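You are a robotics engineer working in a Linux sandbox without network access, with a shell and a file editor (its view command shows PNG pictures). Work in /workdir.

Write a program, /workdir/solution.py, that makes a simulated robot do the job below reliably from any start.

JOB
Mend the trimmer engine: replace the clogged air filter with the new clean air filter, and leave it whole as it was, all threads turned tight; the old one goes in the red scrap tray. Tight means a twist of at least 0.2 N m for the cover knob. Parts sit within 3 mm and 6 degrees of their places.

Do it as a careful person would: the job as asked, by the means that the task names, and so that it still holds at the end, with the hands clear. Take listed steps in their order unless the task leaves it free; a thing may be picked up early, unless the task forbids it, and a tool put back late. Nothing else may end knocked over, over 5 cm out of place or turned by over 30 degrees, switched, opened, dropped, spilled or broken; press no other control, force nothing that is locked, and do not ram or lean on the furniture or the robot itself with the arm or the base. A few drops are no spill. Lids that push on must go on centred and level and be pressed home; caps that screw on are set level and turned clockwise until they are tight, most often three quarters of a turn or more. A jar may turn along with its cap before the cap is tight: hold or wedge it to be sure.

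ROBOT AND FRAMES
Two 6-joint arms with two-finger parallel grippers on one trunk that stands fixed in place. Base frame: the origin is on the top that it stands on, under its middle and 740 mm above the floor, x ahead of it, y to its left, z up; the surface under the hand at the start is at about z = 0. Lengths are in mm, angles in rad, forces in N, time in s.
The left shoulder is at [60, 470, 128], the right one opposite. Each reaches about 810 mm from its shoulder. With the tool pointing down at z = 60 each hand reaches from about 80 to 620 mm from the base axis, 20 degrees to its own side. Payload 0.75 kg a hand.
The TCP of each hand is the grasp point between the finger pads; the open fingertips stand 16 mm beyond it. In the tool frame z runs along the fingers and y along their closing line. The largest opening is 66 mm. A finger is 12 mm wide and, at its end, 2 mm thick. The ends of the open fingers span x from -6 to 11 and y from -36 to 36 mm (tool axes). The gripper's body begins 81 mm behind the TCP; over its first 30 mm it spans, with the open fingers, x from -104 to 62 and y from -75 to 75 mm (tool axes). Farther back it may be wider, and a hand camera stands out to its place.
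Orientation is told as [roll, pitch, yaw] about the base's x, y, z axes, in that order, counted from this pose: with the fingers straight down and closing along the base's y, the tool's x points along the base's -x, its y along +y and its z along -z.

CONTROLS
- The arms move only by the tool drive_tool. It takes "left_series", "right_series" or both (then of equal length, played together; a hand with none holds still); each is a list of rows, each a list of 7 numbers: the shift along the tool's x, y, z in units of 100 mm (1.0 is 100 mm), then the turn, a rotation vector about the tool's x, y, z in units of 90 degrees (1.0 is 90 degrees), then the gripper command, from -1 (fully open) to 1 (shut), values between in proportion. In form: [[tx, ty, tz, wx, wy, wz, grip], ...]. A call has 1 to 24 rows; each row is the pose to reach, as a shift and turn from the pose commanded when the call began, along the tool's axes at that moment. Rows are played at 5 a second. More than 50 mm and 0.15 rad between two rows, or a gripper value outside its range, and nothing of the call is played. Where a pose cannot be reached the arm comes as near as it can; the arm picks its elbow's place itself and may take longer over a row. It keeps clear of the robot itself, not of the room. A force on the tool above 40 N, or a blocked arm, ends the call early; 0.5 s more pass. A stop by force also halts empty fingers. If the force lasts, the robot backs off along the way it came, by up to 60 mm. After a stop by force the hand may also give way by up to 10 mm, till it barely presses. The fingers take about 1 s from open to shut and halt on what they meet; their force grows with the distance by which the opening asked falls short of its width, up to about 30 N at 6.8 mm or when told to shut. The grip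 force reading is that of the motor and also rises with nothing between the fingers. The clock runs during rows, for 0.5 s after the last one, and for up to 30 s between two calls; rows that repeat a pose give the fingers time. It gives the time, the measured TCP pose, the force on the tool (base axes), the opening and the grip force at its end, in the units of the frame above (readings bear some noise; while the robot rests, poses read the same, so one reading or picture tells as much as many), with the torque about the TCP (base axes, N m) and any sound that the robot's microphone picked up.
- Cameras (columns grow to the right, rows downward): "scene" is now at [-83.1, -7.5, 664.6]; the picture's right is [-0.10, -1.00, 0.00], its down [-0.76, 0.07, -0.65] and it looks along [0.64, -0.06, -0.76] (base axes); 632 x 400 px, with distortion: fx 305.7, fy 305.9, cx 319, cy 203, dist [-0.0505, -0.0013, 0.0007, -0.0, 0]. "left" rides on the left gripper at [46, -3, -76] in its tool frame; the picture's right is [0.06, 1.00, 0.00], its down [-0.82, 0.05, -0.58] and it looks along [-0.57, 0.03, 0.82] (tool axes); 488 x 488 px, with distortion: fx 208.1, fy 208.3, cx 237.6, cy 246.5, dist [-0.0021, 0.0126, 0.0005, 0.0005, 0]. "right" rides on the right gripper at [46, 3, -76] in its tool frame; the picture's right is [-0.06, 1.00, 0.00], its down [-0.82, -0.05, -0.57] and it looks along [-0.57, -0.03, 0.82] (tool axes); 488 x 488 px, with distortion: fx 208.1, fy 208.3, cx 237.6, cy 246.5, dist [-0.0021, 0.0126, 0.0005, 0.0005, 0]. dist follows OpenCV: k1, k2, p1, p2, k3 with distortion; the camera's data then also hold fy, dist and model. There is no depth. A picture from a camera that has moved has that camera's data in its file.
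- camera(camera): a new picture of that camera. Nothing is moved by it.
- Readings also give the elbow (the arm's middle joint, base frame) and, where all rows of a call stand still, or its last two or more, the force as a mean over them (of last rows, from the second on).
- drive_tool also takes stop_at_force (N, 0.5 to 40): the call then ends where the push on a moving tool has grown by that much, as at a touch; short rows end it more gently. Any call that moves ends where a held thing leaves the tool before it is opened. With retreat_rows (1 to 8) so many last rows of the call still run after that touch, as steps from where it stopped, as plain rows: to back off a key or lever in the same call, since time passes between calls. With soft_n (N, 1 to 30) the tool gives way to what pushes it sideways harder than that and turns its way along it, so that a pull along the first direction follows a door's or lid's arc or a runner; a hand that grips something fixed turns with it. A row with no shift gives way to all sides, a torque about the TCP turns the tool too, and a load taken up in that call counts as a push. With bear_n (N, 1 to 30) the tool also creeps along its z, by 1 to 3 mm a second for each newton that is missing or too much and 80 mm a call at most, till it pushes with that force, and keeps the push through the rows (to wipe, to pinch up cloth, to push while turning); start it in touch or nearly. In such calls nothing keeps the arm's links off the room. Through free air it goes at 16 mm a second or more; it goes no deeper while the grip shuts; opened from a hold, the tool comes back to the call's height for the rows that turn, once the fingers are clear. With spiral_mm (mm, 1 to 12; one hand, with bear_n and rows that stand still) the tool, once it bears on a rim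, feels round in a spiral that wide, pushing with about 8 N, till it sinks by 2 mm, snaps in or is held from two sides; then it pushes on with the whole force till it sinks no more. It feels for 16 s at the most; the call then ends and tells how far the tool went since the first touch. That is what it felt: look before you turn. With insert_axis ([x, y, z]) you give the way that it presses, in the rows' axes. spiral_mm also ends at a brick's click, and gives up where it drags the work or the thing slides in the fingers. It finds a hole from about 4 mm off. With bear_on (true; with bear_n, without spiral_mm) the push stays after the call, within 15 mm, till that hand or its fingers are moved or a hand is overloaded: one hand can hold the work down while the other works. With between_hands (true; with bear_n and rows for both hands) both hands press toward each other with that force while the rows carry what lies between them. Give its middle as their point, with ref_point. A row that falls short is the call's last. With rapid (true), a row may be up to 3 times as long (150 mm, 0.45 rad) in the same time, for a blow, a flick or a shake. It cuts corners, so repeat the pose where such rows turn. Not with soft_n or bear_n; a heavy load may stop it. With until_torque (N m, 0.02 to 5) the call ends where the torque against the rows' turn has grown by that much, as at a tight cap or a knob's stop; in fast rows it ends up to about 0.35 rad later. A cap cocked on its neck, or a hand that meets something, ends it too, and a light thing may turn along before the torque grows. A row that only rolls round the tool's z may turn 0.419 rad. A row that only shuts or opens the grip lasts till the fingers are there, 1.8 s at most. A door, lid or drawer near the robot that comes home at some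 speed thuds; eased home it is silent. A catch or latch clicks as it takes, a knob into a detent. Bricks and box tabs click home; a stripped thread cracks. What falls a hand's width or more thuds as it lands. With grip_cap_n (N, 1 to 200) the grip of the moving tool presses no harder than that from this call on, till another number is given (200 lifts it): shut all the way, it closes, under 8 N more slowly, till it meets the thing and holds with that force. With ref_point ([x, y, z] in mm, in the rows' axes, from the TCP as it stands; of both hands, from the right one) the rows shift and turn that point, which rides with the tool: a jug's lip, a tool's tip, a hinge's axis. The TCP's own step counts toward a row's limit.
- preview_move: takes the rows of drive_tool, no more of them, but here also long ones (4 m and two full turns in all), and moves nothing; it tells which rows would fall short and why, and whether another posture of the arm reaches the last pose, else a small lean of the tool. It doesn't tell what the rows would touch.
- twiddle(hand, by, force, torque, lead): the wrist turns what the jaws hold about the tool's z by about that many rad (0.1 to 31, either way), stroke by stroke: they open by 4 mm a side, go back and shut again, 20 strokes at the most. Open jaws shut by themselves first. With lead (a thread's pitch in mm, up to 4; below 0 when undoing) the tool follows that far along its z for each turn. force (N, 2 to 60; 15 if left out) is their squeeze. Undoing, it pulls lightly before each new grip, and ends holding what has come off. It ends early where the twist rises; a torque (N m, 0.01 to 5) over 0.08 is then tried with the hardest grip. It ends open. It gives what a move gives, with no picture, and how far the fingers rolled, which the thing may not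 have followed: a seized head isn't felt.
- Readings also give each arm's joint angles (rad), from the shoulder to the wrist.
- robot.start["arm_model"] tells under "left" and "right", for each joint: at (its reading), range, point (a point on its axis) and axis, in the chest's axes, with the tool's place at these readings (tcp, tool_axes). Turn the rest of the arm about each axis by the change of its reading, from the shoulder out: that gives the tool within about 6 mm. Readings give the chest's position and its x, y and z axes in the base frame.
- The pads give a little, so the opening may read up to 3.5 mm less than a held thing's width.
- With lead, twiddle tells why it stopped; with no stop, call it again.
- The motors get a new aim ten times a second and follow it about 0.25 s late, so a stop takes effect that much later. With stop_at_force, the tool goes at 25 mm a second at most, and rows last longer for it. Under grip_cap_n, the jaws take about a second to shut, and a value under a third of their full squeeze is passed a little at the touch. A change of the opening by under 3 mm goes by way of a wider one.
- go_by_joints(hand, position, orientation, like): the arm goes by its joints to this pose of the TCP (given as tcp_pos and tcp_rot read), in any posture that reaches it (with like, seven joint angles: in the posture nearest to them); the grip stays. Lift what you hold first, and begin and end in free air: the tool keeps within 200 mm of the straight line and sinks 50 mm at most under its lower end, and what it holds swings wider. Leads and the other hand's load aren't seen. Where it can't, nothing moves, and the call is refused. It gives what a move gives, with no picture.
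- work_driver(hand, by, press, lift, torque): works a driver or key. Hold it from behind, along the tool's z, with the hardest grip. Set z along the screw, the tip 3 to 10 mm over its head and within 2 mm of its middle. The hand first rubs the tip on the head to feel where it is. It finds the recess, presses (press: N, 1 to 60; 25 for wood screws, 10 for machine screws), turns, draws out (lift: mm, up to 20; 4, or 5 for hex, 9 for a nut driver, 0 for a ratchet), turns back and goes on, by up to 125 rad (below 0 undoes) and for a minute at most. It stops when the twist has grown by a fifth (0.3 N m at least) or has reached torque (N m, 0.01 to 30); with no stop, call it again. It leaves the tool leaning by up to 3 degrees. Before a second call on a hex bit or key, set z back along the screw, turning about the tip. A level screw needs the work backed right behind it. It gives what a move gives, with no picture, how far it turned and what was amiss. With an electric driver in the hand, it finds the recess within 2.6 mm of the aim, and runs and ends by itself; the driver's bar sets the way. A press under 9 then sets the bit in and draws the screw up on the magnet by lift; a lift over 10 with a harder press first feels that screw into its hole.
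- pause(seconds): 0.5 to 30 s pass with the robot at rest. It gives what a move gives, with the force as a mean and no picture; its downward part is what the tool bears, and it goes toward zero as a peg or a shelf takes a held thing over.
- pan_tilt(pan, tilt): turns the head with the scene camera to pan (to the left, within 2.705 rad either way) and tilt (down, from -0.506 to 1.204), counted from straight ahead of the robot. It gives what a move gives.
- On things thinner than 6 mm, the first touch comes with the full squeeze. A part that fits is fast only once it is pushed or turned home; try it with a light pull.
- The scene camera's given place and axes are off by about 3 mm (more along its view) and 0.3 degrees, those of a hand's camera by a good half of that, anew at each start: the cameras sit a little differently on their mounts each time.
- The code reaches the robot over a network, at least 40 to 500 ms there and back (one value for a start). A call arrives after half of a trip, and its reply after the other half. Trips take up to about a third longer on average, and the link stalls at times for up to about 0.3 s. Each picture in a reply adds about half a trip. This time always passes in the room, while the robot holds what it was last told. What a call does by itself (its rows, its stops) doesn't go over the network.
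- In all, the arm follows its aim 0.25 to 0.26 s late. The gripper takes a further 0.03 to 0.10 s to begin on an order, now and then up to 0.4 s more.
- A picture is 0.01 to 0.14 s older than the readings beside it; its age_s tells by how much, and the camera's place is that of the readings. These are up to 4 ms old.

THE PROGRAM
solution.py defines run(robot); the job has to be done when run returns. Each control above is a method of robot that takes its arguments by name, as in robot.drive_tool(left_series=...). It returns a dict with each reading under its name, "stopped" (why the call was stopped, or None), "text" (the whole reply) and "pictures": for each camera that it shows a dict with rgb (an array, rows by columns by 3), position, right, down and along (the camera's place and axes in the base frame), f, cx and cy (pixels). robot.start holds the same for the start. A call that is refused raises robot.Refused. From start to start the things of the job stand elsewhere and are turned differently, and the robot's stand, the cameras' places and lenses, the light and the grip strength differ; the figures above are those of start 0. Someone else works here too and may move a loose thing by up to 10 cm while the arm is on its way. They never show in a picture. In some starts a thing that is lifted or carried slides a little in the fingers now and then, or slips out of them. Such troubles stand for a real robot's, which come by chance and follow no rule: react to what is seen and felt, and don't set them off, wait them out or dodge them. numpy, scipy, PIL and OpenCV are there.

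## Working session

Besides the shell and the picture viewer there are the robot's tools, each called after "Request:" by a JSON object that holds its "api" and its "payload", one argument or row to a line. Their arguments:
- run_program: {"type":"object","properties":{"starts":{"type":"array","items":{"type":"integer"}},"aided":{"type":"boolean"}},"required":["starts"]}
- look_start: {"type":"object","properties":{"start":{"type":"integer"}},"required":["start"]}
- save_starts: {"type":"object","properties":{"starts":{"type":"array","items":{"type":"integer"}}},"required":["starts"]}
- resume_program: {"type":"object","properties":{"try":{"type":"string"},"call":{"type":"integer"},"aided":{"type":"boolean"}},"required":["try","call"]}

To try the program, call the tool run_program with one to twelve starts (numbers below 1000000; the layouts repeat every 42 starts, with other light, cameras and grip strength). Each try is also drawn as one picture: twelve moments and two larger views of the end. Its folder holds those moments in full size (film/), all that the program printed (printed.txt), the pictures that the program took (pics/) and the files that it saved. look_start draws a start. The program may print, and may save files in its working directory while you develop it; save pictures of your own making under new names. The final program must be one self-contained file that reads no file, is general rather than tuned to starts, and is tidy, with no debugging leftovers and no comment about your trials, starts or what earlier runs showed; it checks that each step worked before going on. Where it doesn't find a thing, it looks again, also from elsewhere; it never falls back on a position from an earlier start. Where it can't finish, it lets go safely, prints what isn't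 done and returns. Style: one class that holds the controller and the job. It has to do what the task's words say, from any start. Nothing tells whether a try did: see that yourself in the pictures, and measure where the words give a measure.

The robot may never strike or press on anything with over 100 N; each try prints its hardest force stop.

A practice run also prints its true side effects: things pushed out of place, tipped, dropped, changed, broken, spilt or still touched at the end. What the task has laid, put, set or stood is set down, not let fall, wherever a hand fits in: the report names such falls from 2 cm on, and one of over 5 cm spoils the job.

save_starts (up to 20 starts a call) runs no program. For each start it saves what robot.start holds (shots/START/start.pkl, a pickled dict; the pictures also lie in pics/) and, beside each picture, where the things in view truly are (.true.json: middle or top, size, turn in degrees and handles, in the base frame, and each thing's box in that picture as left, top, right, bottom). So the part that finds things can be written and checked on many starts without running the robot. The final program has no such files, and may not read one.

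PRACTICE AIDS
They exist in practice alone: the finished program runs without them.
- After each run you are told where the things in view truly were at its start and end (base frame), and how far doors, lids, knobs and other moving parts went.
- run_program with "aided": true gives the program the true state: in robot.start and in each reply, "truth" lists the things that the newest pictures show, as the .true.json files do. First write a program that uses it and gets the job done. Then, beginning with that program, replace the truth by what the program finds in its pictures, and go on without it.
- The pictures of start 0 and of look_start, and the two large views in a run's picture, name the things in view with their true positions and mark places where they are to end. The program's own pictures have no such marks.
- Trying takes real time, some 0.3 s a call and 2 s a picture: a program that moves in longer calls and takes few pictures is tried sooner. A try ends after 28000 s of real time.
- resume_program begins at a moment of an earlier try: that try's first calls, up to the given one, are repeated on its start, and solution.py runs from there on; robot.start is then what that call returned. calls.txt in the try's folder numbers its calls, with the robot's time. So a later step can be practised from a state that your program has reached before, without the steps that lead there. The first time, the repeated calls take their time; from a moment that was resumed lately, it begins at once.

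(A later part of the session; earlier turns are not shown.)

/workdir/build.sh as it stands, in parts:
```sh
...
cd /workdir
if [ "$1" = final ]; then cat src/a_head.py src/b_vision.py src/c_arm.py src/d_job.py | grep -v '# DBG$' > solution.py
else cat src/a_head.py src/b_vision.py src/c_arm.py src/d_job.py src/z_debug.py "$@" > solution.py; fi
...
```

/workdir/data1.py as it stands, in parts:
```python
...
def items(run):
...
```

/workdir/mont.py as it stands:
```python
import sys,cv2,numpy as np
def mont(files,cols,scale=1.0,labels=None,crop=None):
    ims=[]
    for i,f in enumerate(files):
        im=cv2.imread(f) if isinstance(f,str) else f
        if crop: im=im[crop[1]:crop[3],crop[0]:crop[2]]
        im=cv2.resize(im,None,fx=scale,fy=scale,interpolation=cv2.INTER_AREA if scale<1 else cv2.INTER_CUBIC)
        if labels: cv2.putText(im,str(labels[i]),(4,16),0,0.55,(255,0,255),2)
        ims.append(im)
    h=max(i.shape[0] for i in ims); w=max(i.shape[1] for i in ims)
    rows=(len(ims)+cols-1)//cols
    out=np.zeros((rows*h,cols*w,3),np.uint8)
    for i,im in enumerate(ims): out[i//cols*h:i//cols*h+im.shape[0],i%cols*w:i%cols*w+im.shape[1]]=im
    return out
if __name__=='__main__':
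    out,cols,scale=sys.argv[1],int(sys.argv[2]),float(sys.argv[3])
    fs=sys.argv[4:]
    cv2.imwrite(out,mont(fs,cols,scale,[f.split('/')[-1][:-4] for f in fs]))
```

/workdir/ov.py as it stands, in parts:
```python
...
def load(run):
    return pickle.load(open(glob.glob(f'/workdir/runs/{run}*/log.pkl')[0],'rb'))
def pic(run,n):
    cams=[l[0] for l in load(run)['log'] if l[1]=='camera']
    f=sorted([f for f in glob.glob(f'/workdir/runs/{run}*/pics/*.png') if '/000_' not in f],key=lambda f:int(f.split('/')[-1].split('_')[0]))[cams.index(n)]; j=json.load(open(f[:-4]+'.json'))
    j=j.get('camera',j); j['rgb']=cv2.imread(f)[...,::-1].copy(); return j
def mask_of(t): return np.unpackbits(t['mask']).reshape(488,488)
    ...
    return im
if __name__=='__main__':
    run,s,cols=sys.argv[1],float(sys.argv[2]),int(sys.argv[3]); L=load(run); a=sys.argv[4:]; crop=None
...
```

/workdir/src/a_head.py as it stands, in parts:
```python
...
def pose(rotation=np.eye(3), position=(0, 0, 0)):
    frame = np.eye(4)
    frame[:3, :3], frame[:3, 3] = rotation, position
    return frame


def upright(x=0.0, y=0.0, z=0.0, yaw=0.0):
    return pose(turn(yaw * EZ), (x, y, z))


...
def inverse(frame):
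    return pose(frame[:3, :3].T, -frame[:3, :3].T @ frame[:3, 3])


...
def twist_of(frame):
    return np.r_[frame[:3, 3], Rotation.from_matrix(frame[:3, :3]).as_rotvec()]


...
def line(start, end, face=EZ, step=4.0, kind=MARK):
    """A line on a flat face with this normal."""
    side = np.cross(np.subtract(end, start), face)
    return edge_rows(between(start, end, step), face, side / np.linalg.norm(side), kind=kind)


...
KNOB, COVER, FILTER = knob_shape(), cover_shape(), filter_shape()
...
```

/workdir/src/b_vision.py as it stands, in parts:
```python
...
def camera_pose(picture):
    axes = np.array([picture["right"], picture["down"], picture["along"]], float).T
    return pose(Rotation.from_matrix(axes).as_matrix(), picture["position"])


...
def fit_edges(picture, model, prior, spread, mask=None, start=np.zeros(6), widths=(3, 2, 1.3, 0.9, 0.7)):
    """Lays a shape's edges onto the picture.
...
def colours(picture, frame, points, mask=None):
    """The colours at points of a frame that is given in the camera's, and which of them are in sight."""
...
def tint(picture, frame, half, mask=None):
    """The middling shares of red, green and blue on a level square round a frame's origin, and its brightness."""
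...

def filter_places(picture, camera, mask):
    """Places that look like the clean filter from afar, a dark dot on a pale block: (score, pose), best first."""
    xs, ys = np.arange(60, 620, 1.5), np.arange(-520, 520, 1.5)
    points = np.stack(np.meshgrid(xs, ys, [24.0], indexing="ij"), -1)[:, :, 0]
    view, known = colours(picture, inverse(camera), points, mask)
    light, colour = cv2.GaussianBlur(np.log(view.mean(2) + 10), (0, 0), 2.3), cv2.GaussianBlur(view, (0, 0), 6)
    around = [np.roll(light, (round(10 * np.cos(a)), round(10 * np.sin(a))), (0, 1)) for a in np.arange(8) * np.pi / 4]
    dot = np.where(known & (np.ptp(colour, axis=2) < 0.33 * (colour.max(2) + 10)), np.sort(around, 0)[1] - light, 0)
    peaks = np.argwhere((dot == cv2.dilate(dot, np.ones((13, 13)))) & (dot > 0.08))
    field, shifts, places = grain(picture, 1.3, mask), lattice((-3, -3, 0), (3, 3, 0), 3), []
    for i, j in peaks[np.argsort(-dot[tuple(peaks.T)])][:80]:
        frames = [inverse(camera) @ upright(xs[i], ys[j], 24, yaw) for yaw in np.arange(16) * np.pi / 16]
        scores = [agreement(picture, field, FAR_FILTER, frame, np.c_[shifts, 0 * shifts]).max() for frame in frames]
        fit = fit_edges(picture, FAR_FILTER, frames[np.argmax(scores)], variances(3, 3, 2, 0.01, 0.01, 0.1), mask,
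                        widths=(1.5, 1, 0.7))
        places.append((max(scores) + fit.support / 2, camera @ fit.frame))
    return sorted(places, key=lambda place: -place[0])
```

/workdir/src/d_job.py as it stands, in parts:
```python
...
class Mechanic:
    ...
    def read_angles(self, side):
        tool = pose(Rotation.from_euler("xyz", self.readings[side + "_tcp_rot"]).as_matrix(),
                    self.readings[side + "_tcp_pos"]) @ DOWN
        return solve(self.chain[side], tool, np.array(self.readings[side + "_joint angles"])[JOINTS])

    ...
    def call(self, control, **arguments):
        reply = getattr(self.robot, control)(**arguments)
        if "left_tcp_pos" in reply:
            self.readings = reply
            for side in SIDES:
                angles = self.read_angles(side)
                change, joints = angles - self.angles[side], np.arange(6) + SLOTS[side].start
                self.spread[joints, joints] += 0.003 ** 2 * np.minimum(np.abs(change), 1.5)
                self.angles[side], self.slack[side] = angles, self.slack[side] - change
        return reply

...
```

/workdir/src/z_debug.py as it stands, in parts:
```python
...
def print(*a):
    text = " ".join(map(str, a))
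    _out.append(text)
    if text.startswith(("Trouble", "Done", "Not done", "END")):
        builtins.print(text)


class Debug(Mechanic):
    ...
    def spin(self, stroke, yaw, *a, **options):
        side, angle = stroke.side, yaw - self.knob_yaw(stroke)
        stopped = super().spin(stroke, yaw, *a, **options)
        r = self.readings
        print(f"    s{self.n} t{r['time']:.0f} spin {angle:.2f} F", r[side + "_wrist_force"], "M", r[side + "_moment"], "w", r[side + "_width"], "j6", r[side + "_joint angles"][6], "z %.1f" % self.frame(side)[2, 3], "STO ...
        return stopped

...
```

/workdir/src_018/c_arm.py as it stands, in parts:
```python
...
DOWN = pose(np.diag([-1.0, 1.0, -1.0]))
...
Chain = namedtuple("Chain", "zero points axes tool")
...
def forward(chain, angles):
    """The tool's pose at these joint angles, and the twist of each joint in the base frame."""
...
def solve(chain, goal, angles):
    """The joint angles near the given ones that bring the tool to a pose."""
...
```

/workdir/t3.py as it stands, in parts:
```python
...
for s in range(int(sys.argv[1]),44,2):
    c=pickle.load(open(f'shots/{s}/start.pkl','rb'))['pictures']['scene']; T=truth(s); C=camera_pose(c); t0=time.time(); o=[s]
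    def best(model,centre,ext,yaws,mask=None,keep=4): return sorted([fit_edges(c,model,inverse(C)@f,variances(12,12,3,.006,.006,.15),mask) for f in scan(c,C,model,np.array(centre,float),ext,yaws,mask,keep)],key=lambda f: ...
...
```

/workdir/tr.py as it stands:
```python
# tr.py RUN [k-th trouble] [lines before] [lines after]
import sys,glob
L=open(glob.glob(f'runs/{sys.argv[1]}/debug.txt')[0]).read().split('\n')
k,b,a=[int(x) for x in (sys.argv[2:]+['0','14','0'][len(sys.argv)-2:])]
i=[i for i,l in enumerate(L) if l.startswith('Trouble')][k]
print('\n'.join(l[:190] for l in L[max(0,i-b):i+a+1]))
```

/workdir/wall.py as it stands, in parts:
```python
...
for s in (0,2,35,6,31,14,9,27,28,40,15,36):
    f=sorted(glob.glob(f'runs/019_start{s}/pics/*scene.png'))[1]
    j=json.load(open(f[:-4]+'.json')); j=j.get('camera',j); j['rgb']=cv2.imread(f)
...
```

View /workdir/v/a.png

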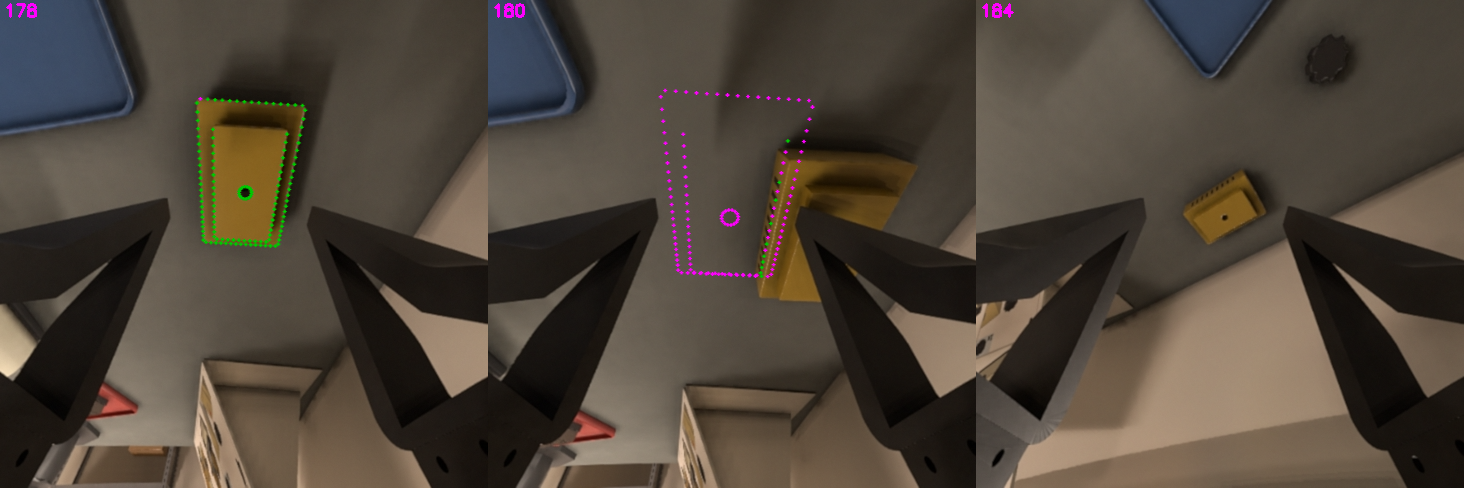

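```bash
cd /workdir; rm -f v/a.png; cat > wall2.py <<'E'
from ov import *
JO=[0,1,3,4,5,6]
def cam_at(run,n):
    L=load(run); k=min([k for k in L['snaps'] if k>=n],default=max(L['snaps'])); S=pickle.loads(L['snaps'][k])
    side=[a for m,c,a,r in L['log'] if m==n][0]['camera']
    r=[r for m,c,a,r in L['log'] if m<n and 'left_tcp_pos' in r][-1]
    ch=Chain(*S['chain'][side]); tool=pose(Rotation.from_euler('xyz',r[side+'_tcp_rot']).as_matrix(),r[side+'_tcp_pos'])@DOWN
    q=solve(ch,tool,np.array(r[side+'_joint angles'])[JO]); v=S['state'][0:9] if side=='left' else S['state'][9:18]
    return upright(*v[6:])@forward(ch,q+v[:6])[0]@S['mount'][side]
def polar(j,cam,y0,y1):
    a=np.radians(np.arange(30,-70,-.2)); ys=np.linspace(y0,y1,100)
    P=np.zeros((len(a),100,3)); P[...,0]=cam[0,3]+(300*np.cos(a))[:,None]; P[...,2]=cam[2,3]+(300*np.sin(a))[:,None]; P[...,1]=cam[1,3]+ys
    v,k=colours(j,inverse(cam),P); v=np.clip(v*1.3,0,255).astype(np.uint8).copy()
    for d in range(-65,30,5): y=int((30-d)*5); cv2.line(v,(0,y),(8,y),(0,0,255)); cv2.putText(v,str(d),(10,y+4),0,.35,(0,0,255))
    return v
if __name__=='__main__':
    ims=[];lab=[]
    run='019_start14'; L=load(run)
    cams=[(m,a['camera']) for m,c,a,r in L['log'] if c=='camera']
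    for n,side in cams:
        if side=='scene' or n in(184,189,176,199) or (n<12 and n>6):
            j=pic(run,n); j['rgb']=j['rgb'][...,::-1].copy(); cam=camera_pose(j) if side=='scene' else cam_at(run,n)
            print(n,side,cam[:3,3]); ims.append(polar(j,cam,*((20,80) if side=='scene' else (-330,60)))); lab.append(n)
    cv2.imwrite('v/a.png',mont(ims,12,1.6,lab))
E
python3 wall2.py
```

```text
6 scene [-90.4  -0.1 654.7]
8 scene [-90.4  -0.1 654.7]
10 left [284.17 134.19 264.99]
184 left [434.14 188.05 277.13]
189 left [432.65 188.15 282.22]
199 left [431.44 189.96 287.42]
```

View /workdir/v/a.png

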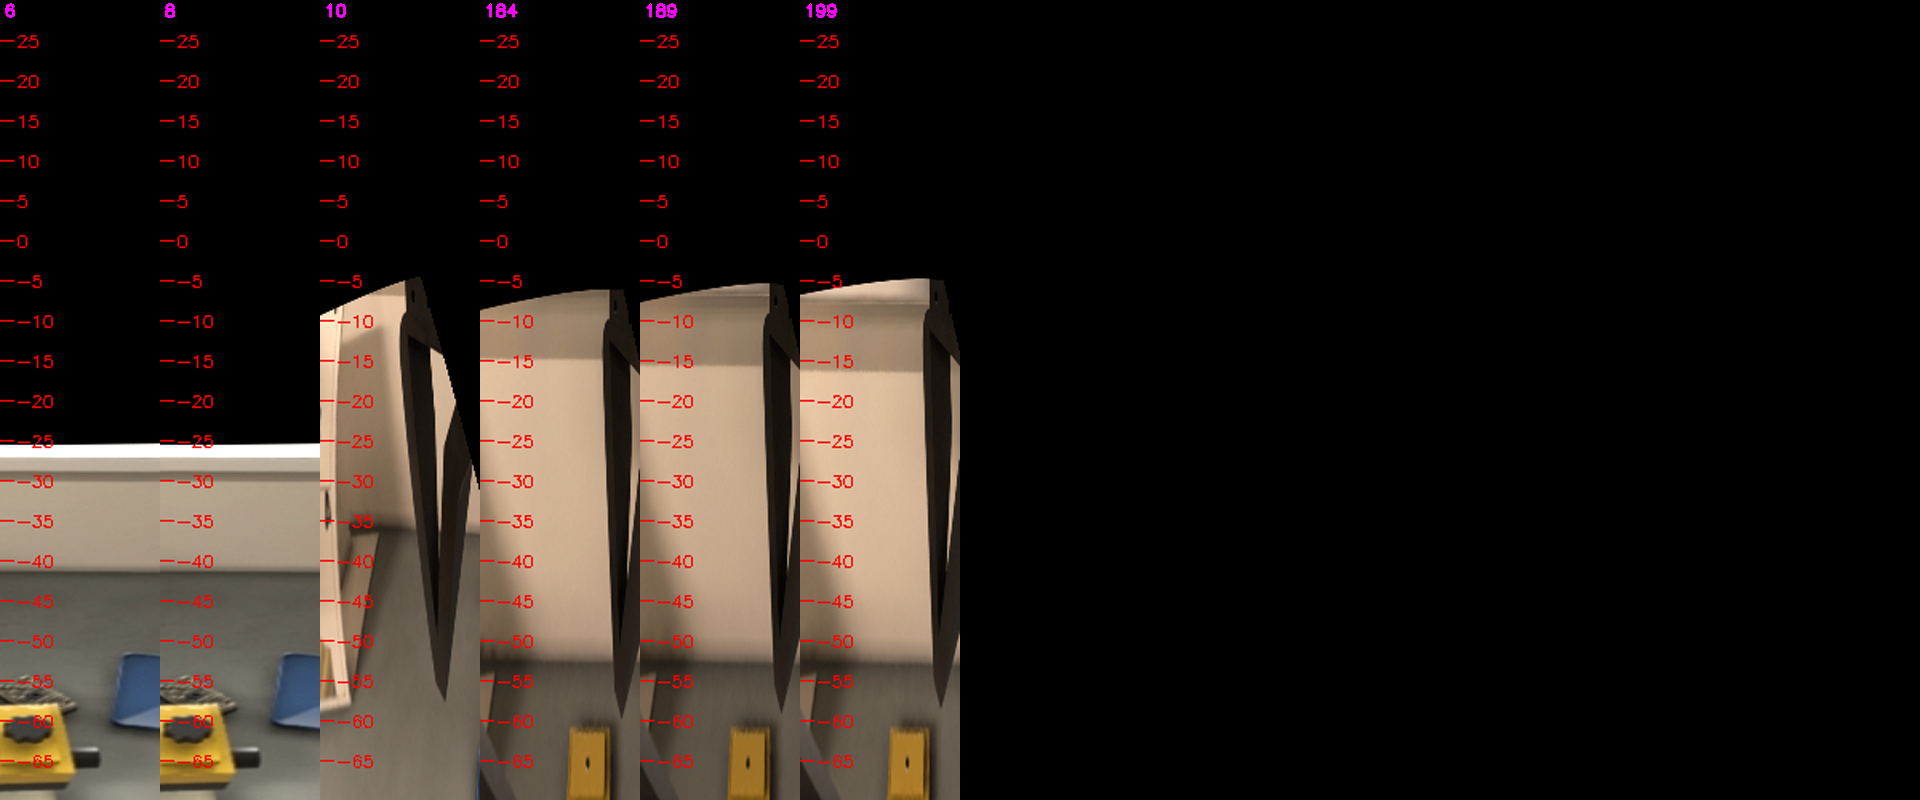

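```bash
cd /workdir; rm -f v/a.png; python3 ov.py 019_start15 1 2 143 146; python3 - <<'E'
from ov import *
L=load('019_start15')
for n,c,a,r in L['log']:
    if n in(141,142,143,144): print(n,c,r.get('left_tcp_pos'),r.get('left_tcp_rot'),r.get('left_joint angles'),r.get('left_wrist_force'),r.get('time'))
S=pickle.load(open('shots/0/start.pkl','rb')); print(S['arm_model']['left']['range'],S['arm_model']['right']['range'])
E
python3 tr.py 019_start15 0 0 14
```

```text
141 drive_tool [464.0, 219.0, 281.8] [-0.045, 0.05, -1.523] [0.562, 0.651, 0.0, 0.394, -0.019, 2.162, -0.97] [7.4, -4.8, 0.6] 269.9
142 drive_tool [483.1, 207.5, 100.4] [-0.053, 0.056, -1.545] [0.562, 0.588, 0.0, 1.133, -0.017, 1.494, -0.981] [-2.5, 1.3, 1.8] 272.1
143 camera None None None None None
144 drive_tool [482.2, 208.0, 97.5] [-0.056, 0.058, -1.547] [0.562, 0.59, 0.0, 1.14, -0.017, 1.491, -0.981] [-9.9, 6.0, 0.1] 273.7
[[-3.05433, 3.05433], [-1.81514, 1.22173], [0.0, 0.0], [0.03491, 3.10669], [-3.05433, 3.05433], [-1.8326, 2.19911], [-3.05433, 3.05433]] [[-3.05433, 3.05433], [-1.81514, 1.22173], [0.0, 0.0], [0.03491, 3.10669], [-3.05433, 3.05433], [-1.8326, 2.19911], [-3.05433, 3.05433]]
Trouble when trying to fit the cover: the cover isn't where it was
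STEP draw the hands back at n=143 t=272 cpu=35 wall=367
[draw_back ] n=143 t=272
    d145 t276 l to [489. 195. 158.] err [0.3  0.03 1.64] [-0.11 -0.07 -0.  ] F [-9.3, 6.5, -4.1] w 66.0 n 6 
STEP find the cover at n=145 t=276 cpu=35 wall=370
[search cover] n=145 t=276
    d146 t278 l to [474. 201. 200.] err [-0.04 -1.17  2.07] [ 0.09 -0.05 -0.04] F [1.3, -0.7, -4.7] w 66.0 n 9 
    p147 engine/ sup 0.90 n 62 strain 1 [1.26 0.75 0.55] [ 0.18 -0.24 -0.01]
   places [(np.float64(0.77), array([491., 192.])), (np.float64(0.32), array([506., 209.])), (np.float64(0.29), array([482., 186.])), (np.float64(0.29), array([511., 177.]))]
[visit cover] n=147 t=278
    d148 t281 l to [474. 203. 130.] err [-0.32 -0.89  3.35] [-0.06 -0.59  0.01] F [1.7, -1.1, 3.4] w 66.0 n 3 
    p149 engine/ sup 0.68 n 39 strain 1 [ 0.32 -0.28  0.63] [-0.1  -0.    0.08]
    p149 cover/table sup 0.86 n 178 strain 1 [-0.14  0.01 -0.57] [-0.2  -0.3  -0.48]
      = TE [293.0, 17.0] -77.0 T cover [482.0, 197.0, 19.0] -179.0 0 est [490.92 192.02  18.78]
STEP fit the cover at n=149 t=281 cpu=36 wall=377Traceback (most recent call last):
  File "/workdir/ov.py", line 31, in <module>
    cv2.imwrite('/workdir/v/a.png',mont([overlay(run,L,int(n),s,crop) for n in a],cols,1,a))
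                                         ~~~~~~~^^^^^^^^^^^^^^^^^^^^^
  File "/workdir/ov.py", line 23, in overlay
    c=pic(run,n); im=cv2.resize(c['rgb'][...,::-1],None,fx=s,fy=s,interpolation=cv2.INTER_CUBIC)
  File "/workdir/ov.py", line 12, in pic
    f=sorted([f for f in glob.glob(f'/workdir/runs/{run}*/pics/*.png') if '/000_' not in f],key=lambda f:int(f.split('/')[-1].split('_')[0]))[cams.index(n)]; j=json.load(open(f[:-4]+'.json'))
                                                                                                                                              ~~~~~~~~~~^^^
ValueError: 146 is not in list
```

View /workdir/v/a.png

```text
The path /workdir/v/a.png does not exist. Please provide a valid path.
```

```bash
cd /workdir; rm -f v/a.png; python3 ov.py 019_start15 1 2 143 149; grep -E "^\[set_down cover" -B12 -A16 runs/019_start15/debug.txt | grep -v "engine/ sup" | cut -c1-170
```

```text
    d73 t142 l to [289.  64. 240.] err [-1.3   1.31 -0.84] [-0.51 -0.15  0.23] F [-4.9, 10.0, -6.4] w 66.1 n 14 
      = TE [293.0, 17.0] -77.0
    d75 t144 l to [289.  64. 191.] err [-1.33 -0.   -1.14] [-0.11 -0.04  0.19] F [6.4, -11.9, 4.0] w 66.1 n 3 
      = TE [293.0, 17.0] -77.0
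    d77 t147 l to [289.  65. 165.] err [-0.47  0.3  -0.05] [-0.14  0.    0.07] F [0.5, -0.8, 4.3] w 66.1 n 5 
[lift_off left cover] n=78 t=148
    d79 t151 l to [288.  65. 220.] err [-0.26  0.11 -0.87] [-0.4   0.17  0.06] F [-5.8, 11.0, -5.4] w 59.0 n 12 
    p80 cover/left sup 0.76 n 116 strain 0 [-0.74 -0.12  0.25] [-0.26  0.16  0.07]
      = cover [-0.8  -0.09 55.39] [-0.43  0.58] yaw -0.1 inhand [ -0.45   0.22 -12.27] [-0.27 -0.13] TE [293.0, 17.0] -77.0 T cover [282.0, 70.0, 212.0] -77.0 0 est [287.
[set_down cover] n=80 t=151
    d82 t159 l to [490. 190.  61.] err [-0.31  2.26 -0.17] [ 0.35  0.01 -0.1 ] F [1.5, -1.6, 1.9] w 59.0 n 26 
    p83 cover/left sup 0.84 n 117 strain 0 [-0.08 -0.12 -0.18] [ 0.1  -0.16 -0.06]
      = inhand [ -0.32   0.3  -12.09] [-0.17  0.03] T cover [481.0, 200.0, 53.0] -178.0 0 est [489.67 192.35  53.64]
    d84 t161 l to [490. 190.  40.] err [-0.12  0.05 -0.74] [ 0.08  0.09 -0.11] F [2.0, -0.2, 3.8] w 59.0 n 4 
    ! 85 ["stopped in row 10 (left hand): the force on the tool changed by as much as was asked; the commanded pose now lies on the row's lin"]
    d85 t164 l to [490. 190.  16.] err [ 1.   -0.63 10.69] [-0.06  0.    0.14] F [2.1, -0.5, -0.3] w 59.0 n 12 STOP
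    d87 t167 l to [490. 190.  69.] err [-2.    0.82  1.34] [0.32 0.18 0.04] F [1.5, -1.0, -5.5] w 65.9 n 5 
    p88 cover/table sup 0.91 n 138 strain 0 [ 1.1  -0.15 -0.11] [-0.28 -0.22  0.23]
      = T cover [482.0, 197.0, 19.0] -179.0 0 est [490.52 189.41  19.12]
STEP put the clogged filter in the red tray at n=88 t=167 cpu=16 wall=223
[plan old] n=88 t=167
   -> ['right', ([0.0, -6.0, 3.0], 90, [0.0, 0.48]), ([325.0, -236.0, 26.0], -69, [0.0, 0.0]), True] 0.0s
[reach_for right old] n=88 t=167
    d89 t172 l to [260. 423. 310.] err [-1.7   0.53  2.75] [0.42 0.14 0.14] F [0.2, 0.0, -4.8] w 65.9 n 15 
```

View /workdir/v/a.png

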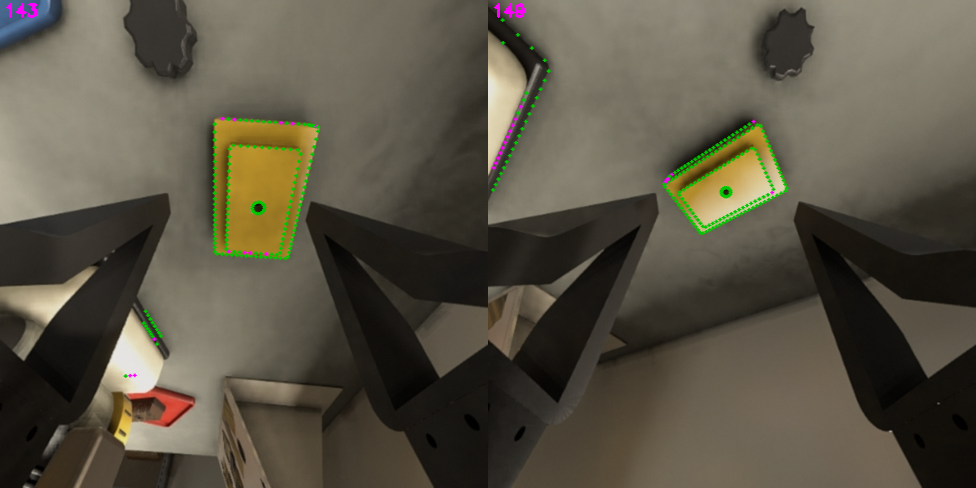

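```bash
cd /workdir; python3 - <<'E'
from ov import *
L=load('019_start15')
for n,c,a,r in L['log']:
    if n in(88,143,147): print(n,[(t['name'],t['centre'],t['yaw'],t.get('tilt'),t.get('box')) for t in r['truth'] if 'cover' in t['name']])
t=[t for t in L['traces'] if t['n']==143 and t['name']=='cover'][0]; c=pic('019_start15',143); m=mask_of(t)
print(np.sqrt(np.diag(t['spread'])), c.get('age_s'))
for st in (np.zeros(6),twist_of(inverse(t['prior'])@t['fit'][0])):
    f=fit_edges(c,COVER,t['prior'],t['spread']*100,m,st); print(f.support,twist_of(inverse(t['prior'])@f.frame))
E
grep -h "^    p.*strain" runs/019_start*/debug.txt | awk '$4>0.6 && $8>20' | cut -c1-120
```

```text
88 [('filter cover', [482.0, 197.0, 19.0], -179.0, 0, None), ('cover knob', [421.0, 277.0, 10.0], 69.0, 0, None)]
143 [('filter cover', [482.0, 197.0, 19.0], -179.0, 0, None), ('cover knob', [421.0, 277.0, 10.0], 69.0, 0, None)]
147 [('filter cover', [482.0, 197.0, 19.0], -179.0, 0, None), ('cover knob', [421.0, 277.0, 10.0], 69.0, 0, None)]
[2.63 2.64 1.59 0.01 0.01 0.02] 0.087
0.19670854323701675 [-1.34  3.15 -6.34  0.01 -0.1  -0.01]
0.8425857377971232 [-12.07   6.78  14.41   0.02   0.03   0.  ]
    p127 new/left sup 0.83 n 172 strain 31 [-1.    0.54 -5.43] [-1.67 11.78  0.58]
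    p143 cover/table sup 0.78 n 155 strain 79 [-12.21   7.24  13.2 ] [ 1.54  1.57 -0.03]
    p86 cover/left sup 0.85 n 134 strain 21 [-0.14  0.98 -6.66] [-2.9   0.2   0.64]
    p173 cover/left sup 0.90 n 139 strain 35 [ 1.02  0.36 -8.78] [-1.04  0.91 -0.08]
    p59 engine/ sup 0.75 n 195 strain 26 [-3.33 -1.06 -0.16] [ 0.03  0.1  -1.73]
    p401 engine/ sup 0.78 n 178 strain 23 [ 0.21 -0.18 -2.09] [-0.07 -0.11  0.11]
    p95 cover/left sup 0.85 n 126 strain 38 [ 0.36  0.13 -9.25] [-0.41 -0.02 -0.31]
    p34 engine/ sup 0.83 n 184 strain 32 [-3.99 -2.02  0.13] [-0.11  0.14  1.3 ]
```

```bash
cd /workdir; python3 - <<'E'
def sub(f,a,b):
    s=open(f).read(); assert s.count(a)==1,(f,a,s.count(a)); open(f,'w').write(s.replace(a,b))
V='src/b_vision.py'
sub(V,'''def filter_places(''','''def table_end(picture, camera):
    """How far ahead the table meets the wall: the clearest step in brightness that runs all along it."""
    points = np.stack(np.meshgrid(np.arange(520, 900, 3.0), np.arange(-150, 450, 15), [0], indexing="ij"), -1)[:, :, 0]
    light = np.log(colours(picture, inverse(camera), points)[0].mean(2) + 10)
    return points[2 + np.argmax(np.median(np.abs(light[4:] - light[:-4]), 1)), 0, 0]


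def filter_places(''')
E
cat > t5.py <<'E'
from ov import *
o=[]
for s in range(44):
    p=pickle.load(open(f'shots/{s}/start.pkl','rb'))['pictures']['scene']; o.append(int(table_end(p,camera_pose(p))))
print(o); o=[]
for f in sorted(glob.glob('runs/01[789]*')):
    f=sorted(glob.glob(f+'/pics/*scene.png'))[1]
    j=json.load(open(f[:-4]+'.json')); j=j.get('camera',j); j['rgb']=cv2.imread(f)[...,::-1].copy(); o.append(int(table_end(j,camera_pose(j))))
print(o)
# tints of parts
R={}
for d in sorted(glob.glob('runs/019*')):
    run=d.split('/')[1]+'/../'+d.split('/')[1]; run=d.split('/')[1]
    L=pickle.load(open(d+'/log.pkl','rb'))
    cams=[l[0] for l in L['log'] if l[1]=='camera']; fs=sorted([f for f in glob.glob(d+'/pics/*.png') if '/000_' not in f],key=lambda f:int(f.split('/')[-1].split('_')[0]))
    for t in L['traces']:
        if t['owner']=='table' and t['fit'][1]>.6:
            f=fs[cams.index(t['n'])]; j=json.load(open(f[:-4]+'.json')); j=j.get('camera',j); j['rgb']=cv2.imread(f)[...,::-1].copy()
            sh,b=tint(j,t['fit'][0],{'knob':9}.get(t['name'],18),mask_of(t)); R.setdefault(t['name'],[]).append([*sh,b,np.ptp(sh),t['fit'][1]])
for k,v in R.items(): v=np.array(v); print(k,len(v),v.min(0),v.max(0))
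E
python3 t5.py
```

```text
[697, 739, 652, 694, 694, 688, 883, 688, 694, 643, 691, 700, 655, 691, 652, 694, 814, 745, 655, 691, 697, 691, 880, 697, 646, 643, 643, 646, 655, 640, 700, 694, 691, 646, 649, 688, 658, 700, 691, 700, 649, 643, 790, 742]
[694, 697, 652, 688, 700, 655, 697, 652, 643, 655, 691, 688, 658, 649, 694, 640]
new 62 [ 0.34  0.34  0.26 49.    0.02  0.81] [  0.4    0.35   0.32 146.     0.13   0.94]
knob 52 [ 0.32  0.33  0.28 26.    0.01  0.66] [  0.39   0.34   0.34 153.     0.11   0.9 ]
cover 73 [ 0.4   0.35  0.12 81.    0.19  0.78] [  0.5    0.4    0.23 254.     0.38   0.95]
old 49 [ 0.37  0.28  0.17 11.    0.08  0.78] [ 0.53  0.34  0.29 66.    0.37  0.97]
```

```bash
cd /workdir; rm -f v/a.png; python3 - <<'E'
from ov import *
ims=[cv2.resize(pic('019_start36',n)['rgb'][80:330,120:370,::-1],None,fx=2.5,fy=2.5,interpolation=cv2.INTER_CUBIC) for n in(203,205)]
f=sorted(glob.glob('runs/019_start28/pics/*scene.png'))[1]
cv2.imwrite('v/a.png',mont(ims,2))
E
```

```text
(no output)
```

View /workdir/v/a.png

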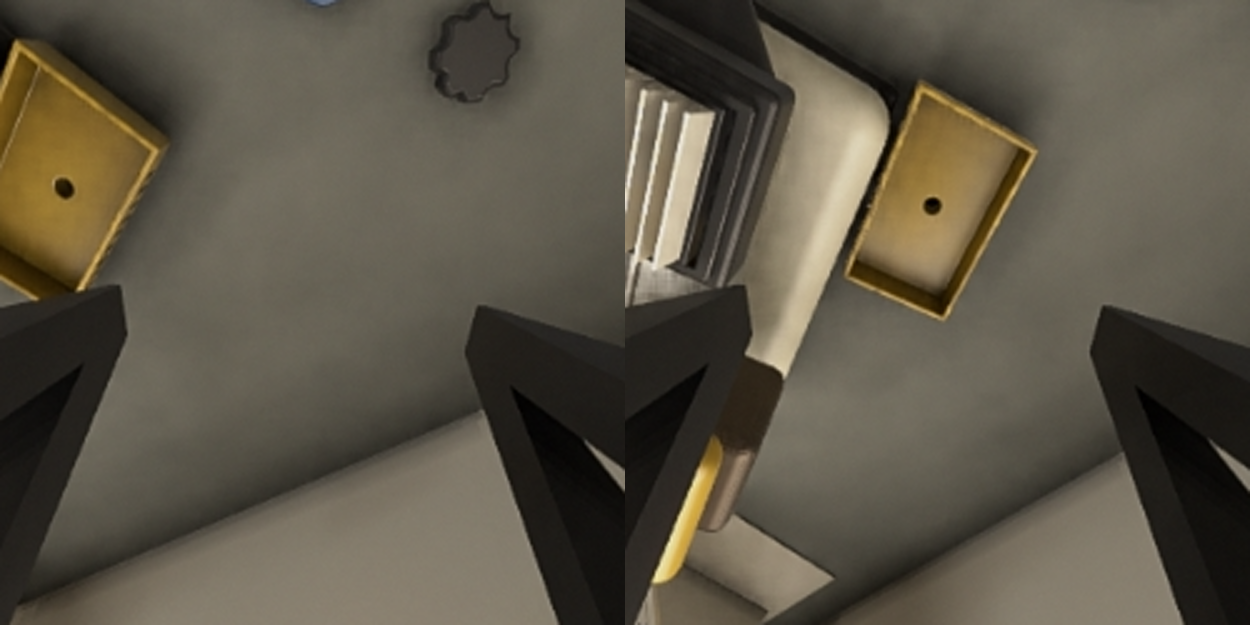

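```bash
cd /workdir; rm -f v/a.png; sed -i 's#runs/{run}\*/#runs/{run}/#g' ov.py; cat > vent.py <<'E'
from ov import *
out={1:[],-1:[]}
for d in sorted(glob.glob('runs/019*')):
    run=d.split('/')[1]; L=load(run)
    for t in L['traces']:
        if t['name'] in('cover','engine') and t['fit'][1]>.7:
            f=t['fit'][0]
            if t['name']=='engine':
                if t['n']>40: continue
                f=f@upright(z=38)
            elif run=='019_start36' and t['n']>170: continue
            eye=inverse(f)[:3,3]
            for s in(1,-1):
                v=eye-(30*s,0,-25); c=v[0]*s/np.linalg.norm(v)
                if c>.1: out[s].append((c*200/np.linalg.norm(v),run,t['n'],f,t['name']))
ims=[];lab=[]
for s in(1,-1):
    seen=set()
    for c,run,n,f,name in sorted(out[s],key=lambda o:-o[0]):
        if run in seen or len(seen)>3: continue
        seen.add(run); p=pic(run,n)
        P=np.stack(np.meshgrid([30.*s],np.arange(-50,50,.3),np.arange(0,-42,-.3),indexing='ij'),-1)[0].transpose(1,0,2)
        ims.append(colours(p,f,P)[0].astype(np.uint8)[...,::-1].copy()); lab.append(f'{s} {run[9:]} {n} {name} {c:.2f}')
cv2.imwrite('v/a.png',mont(ims,4,1,lab))
E
python3 vent.py
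```

```text
(no output)
```

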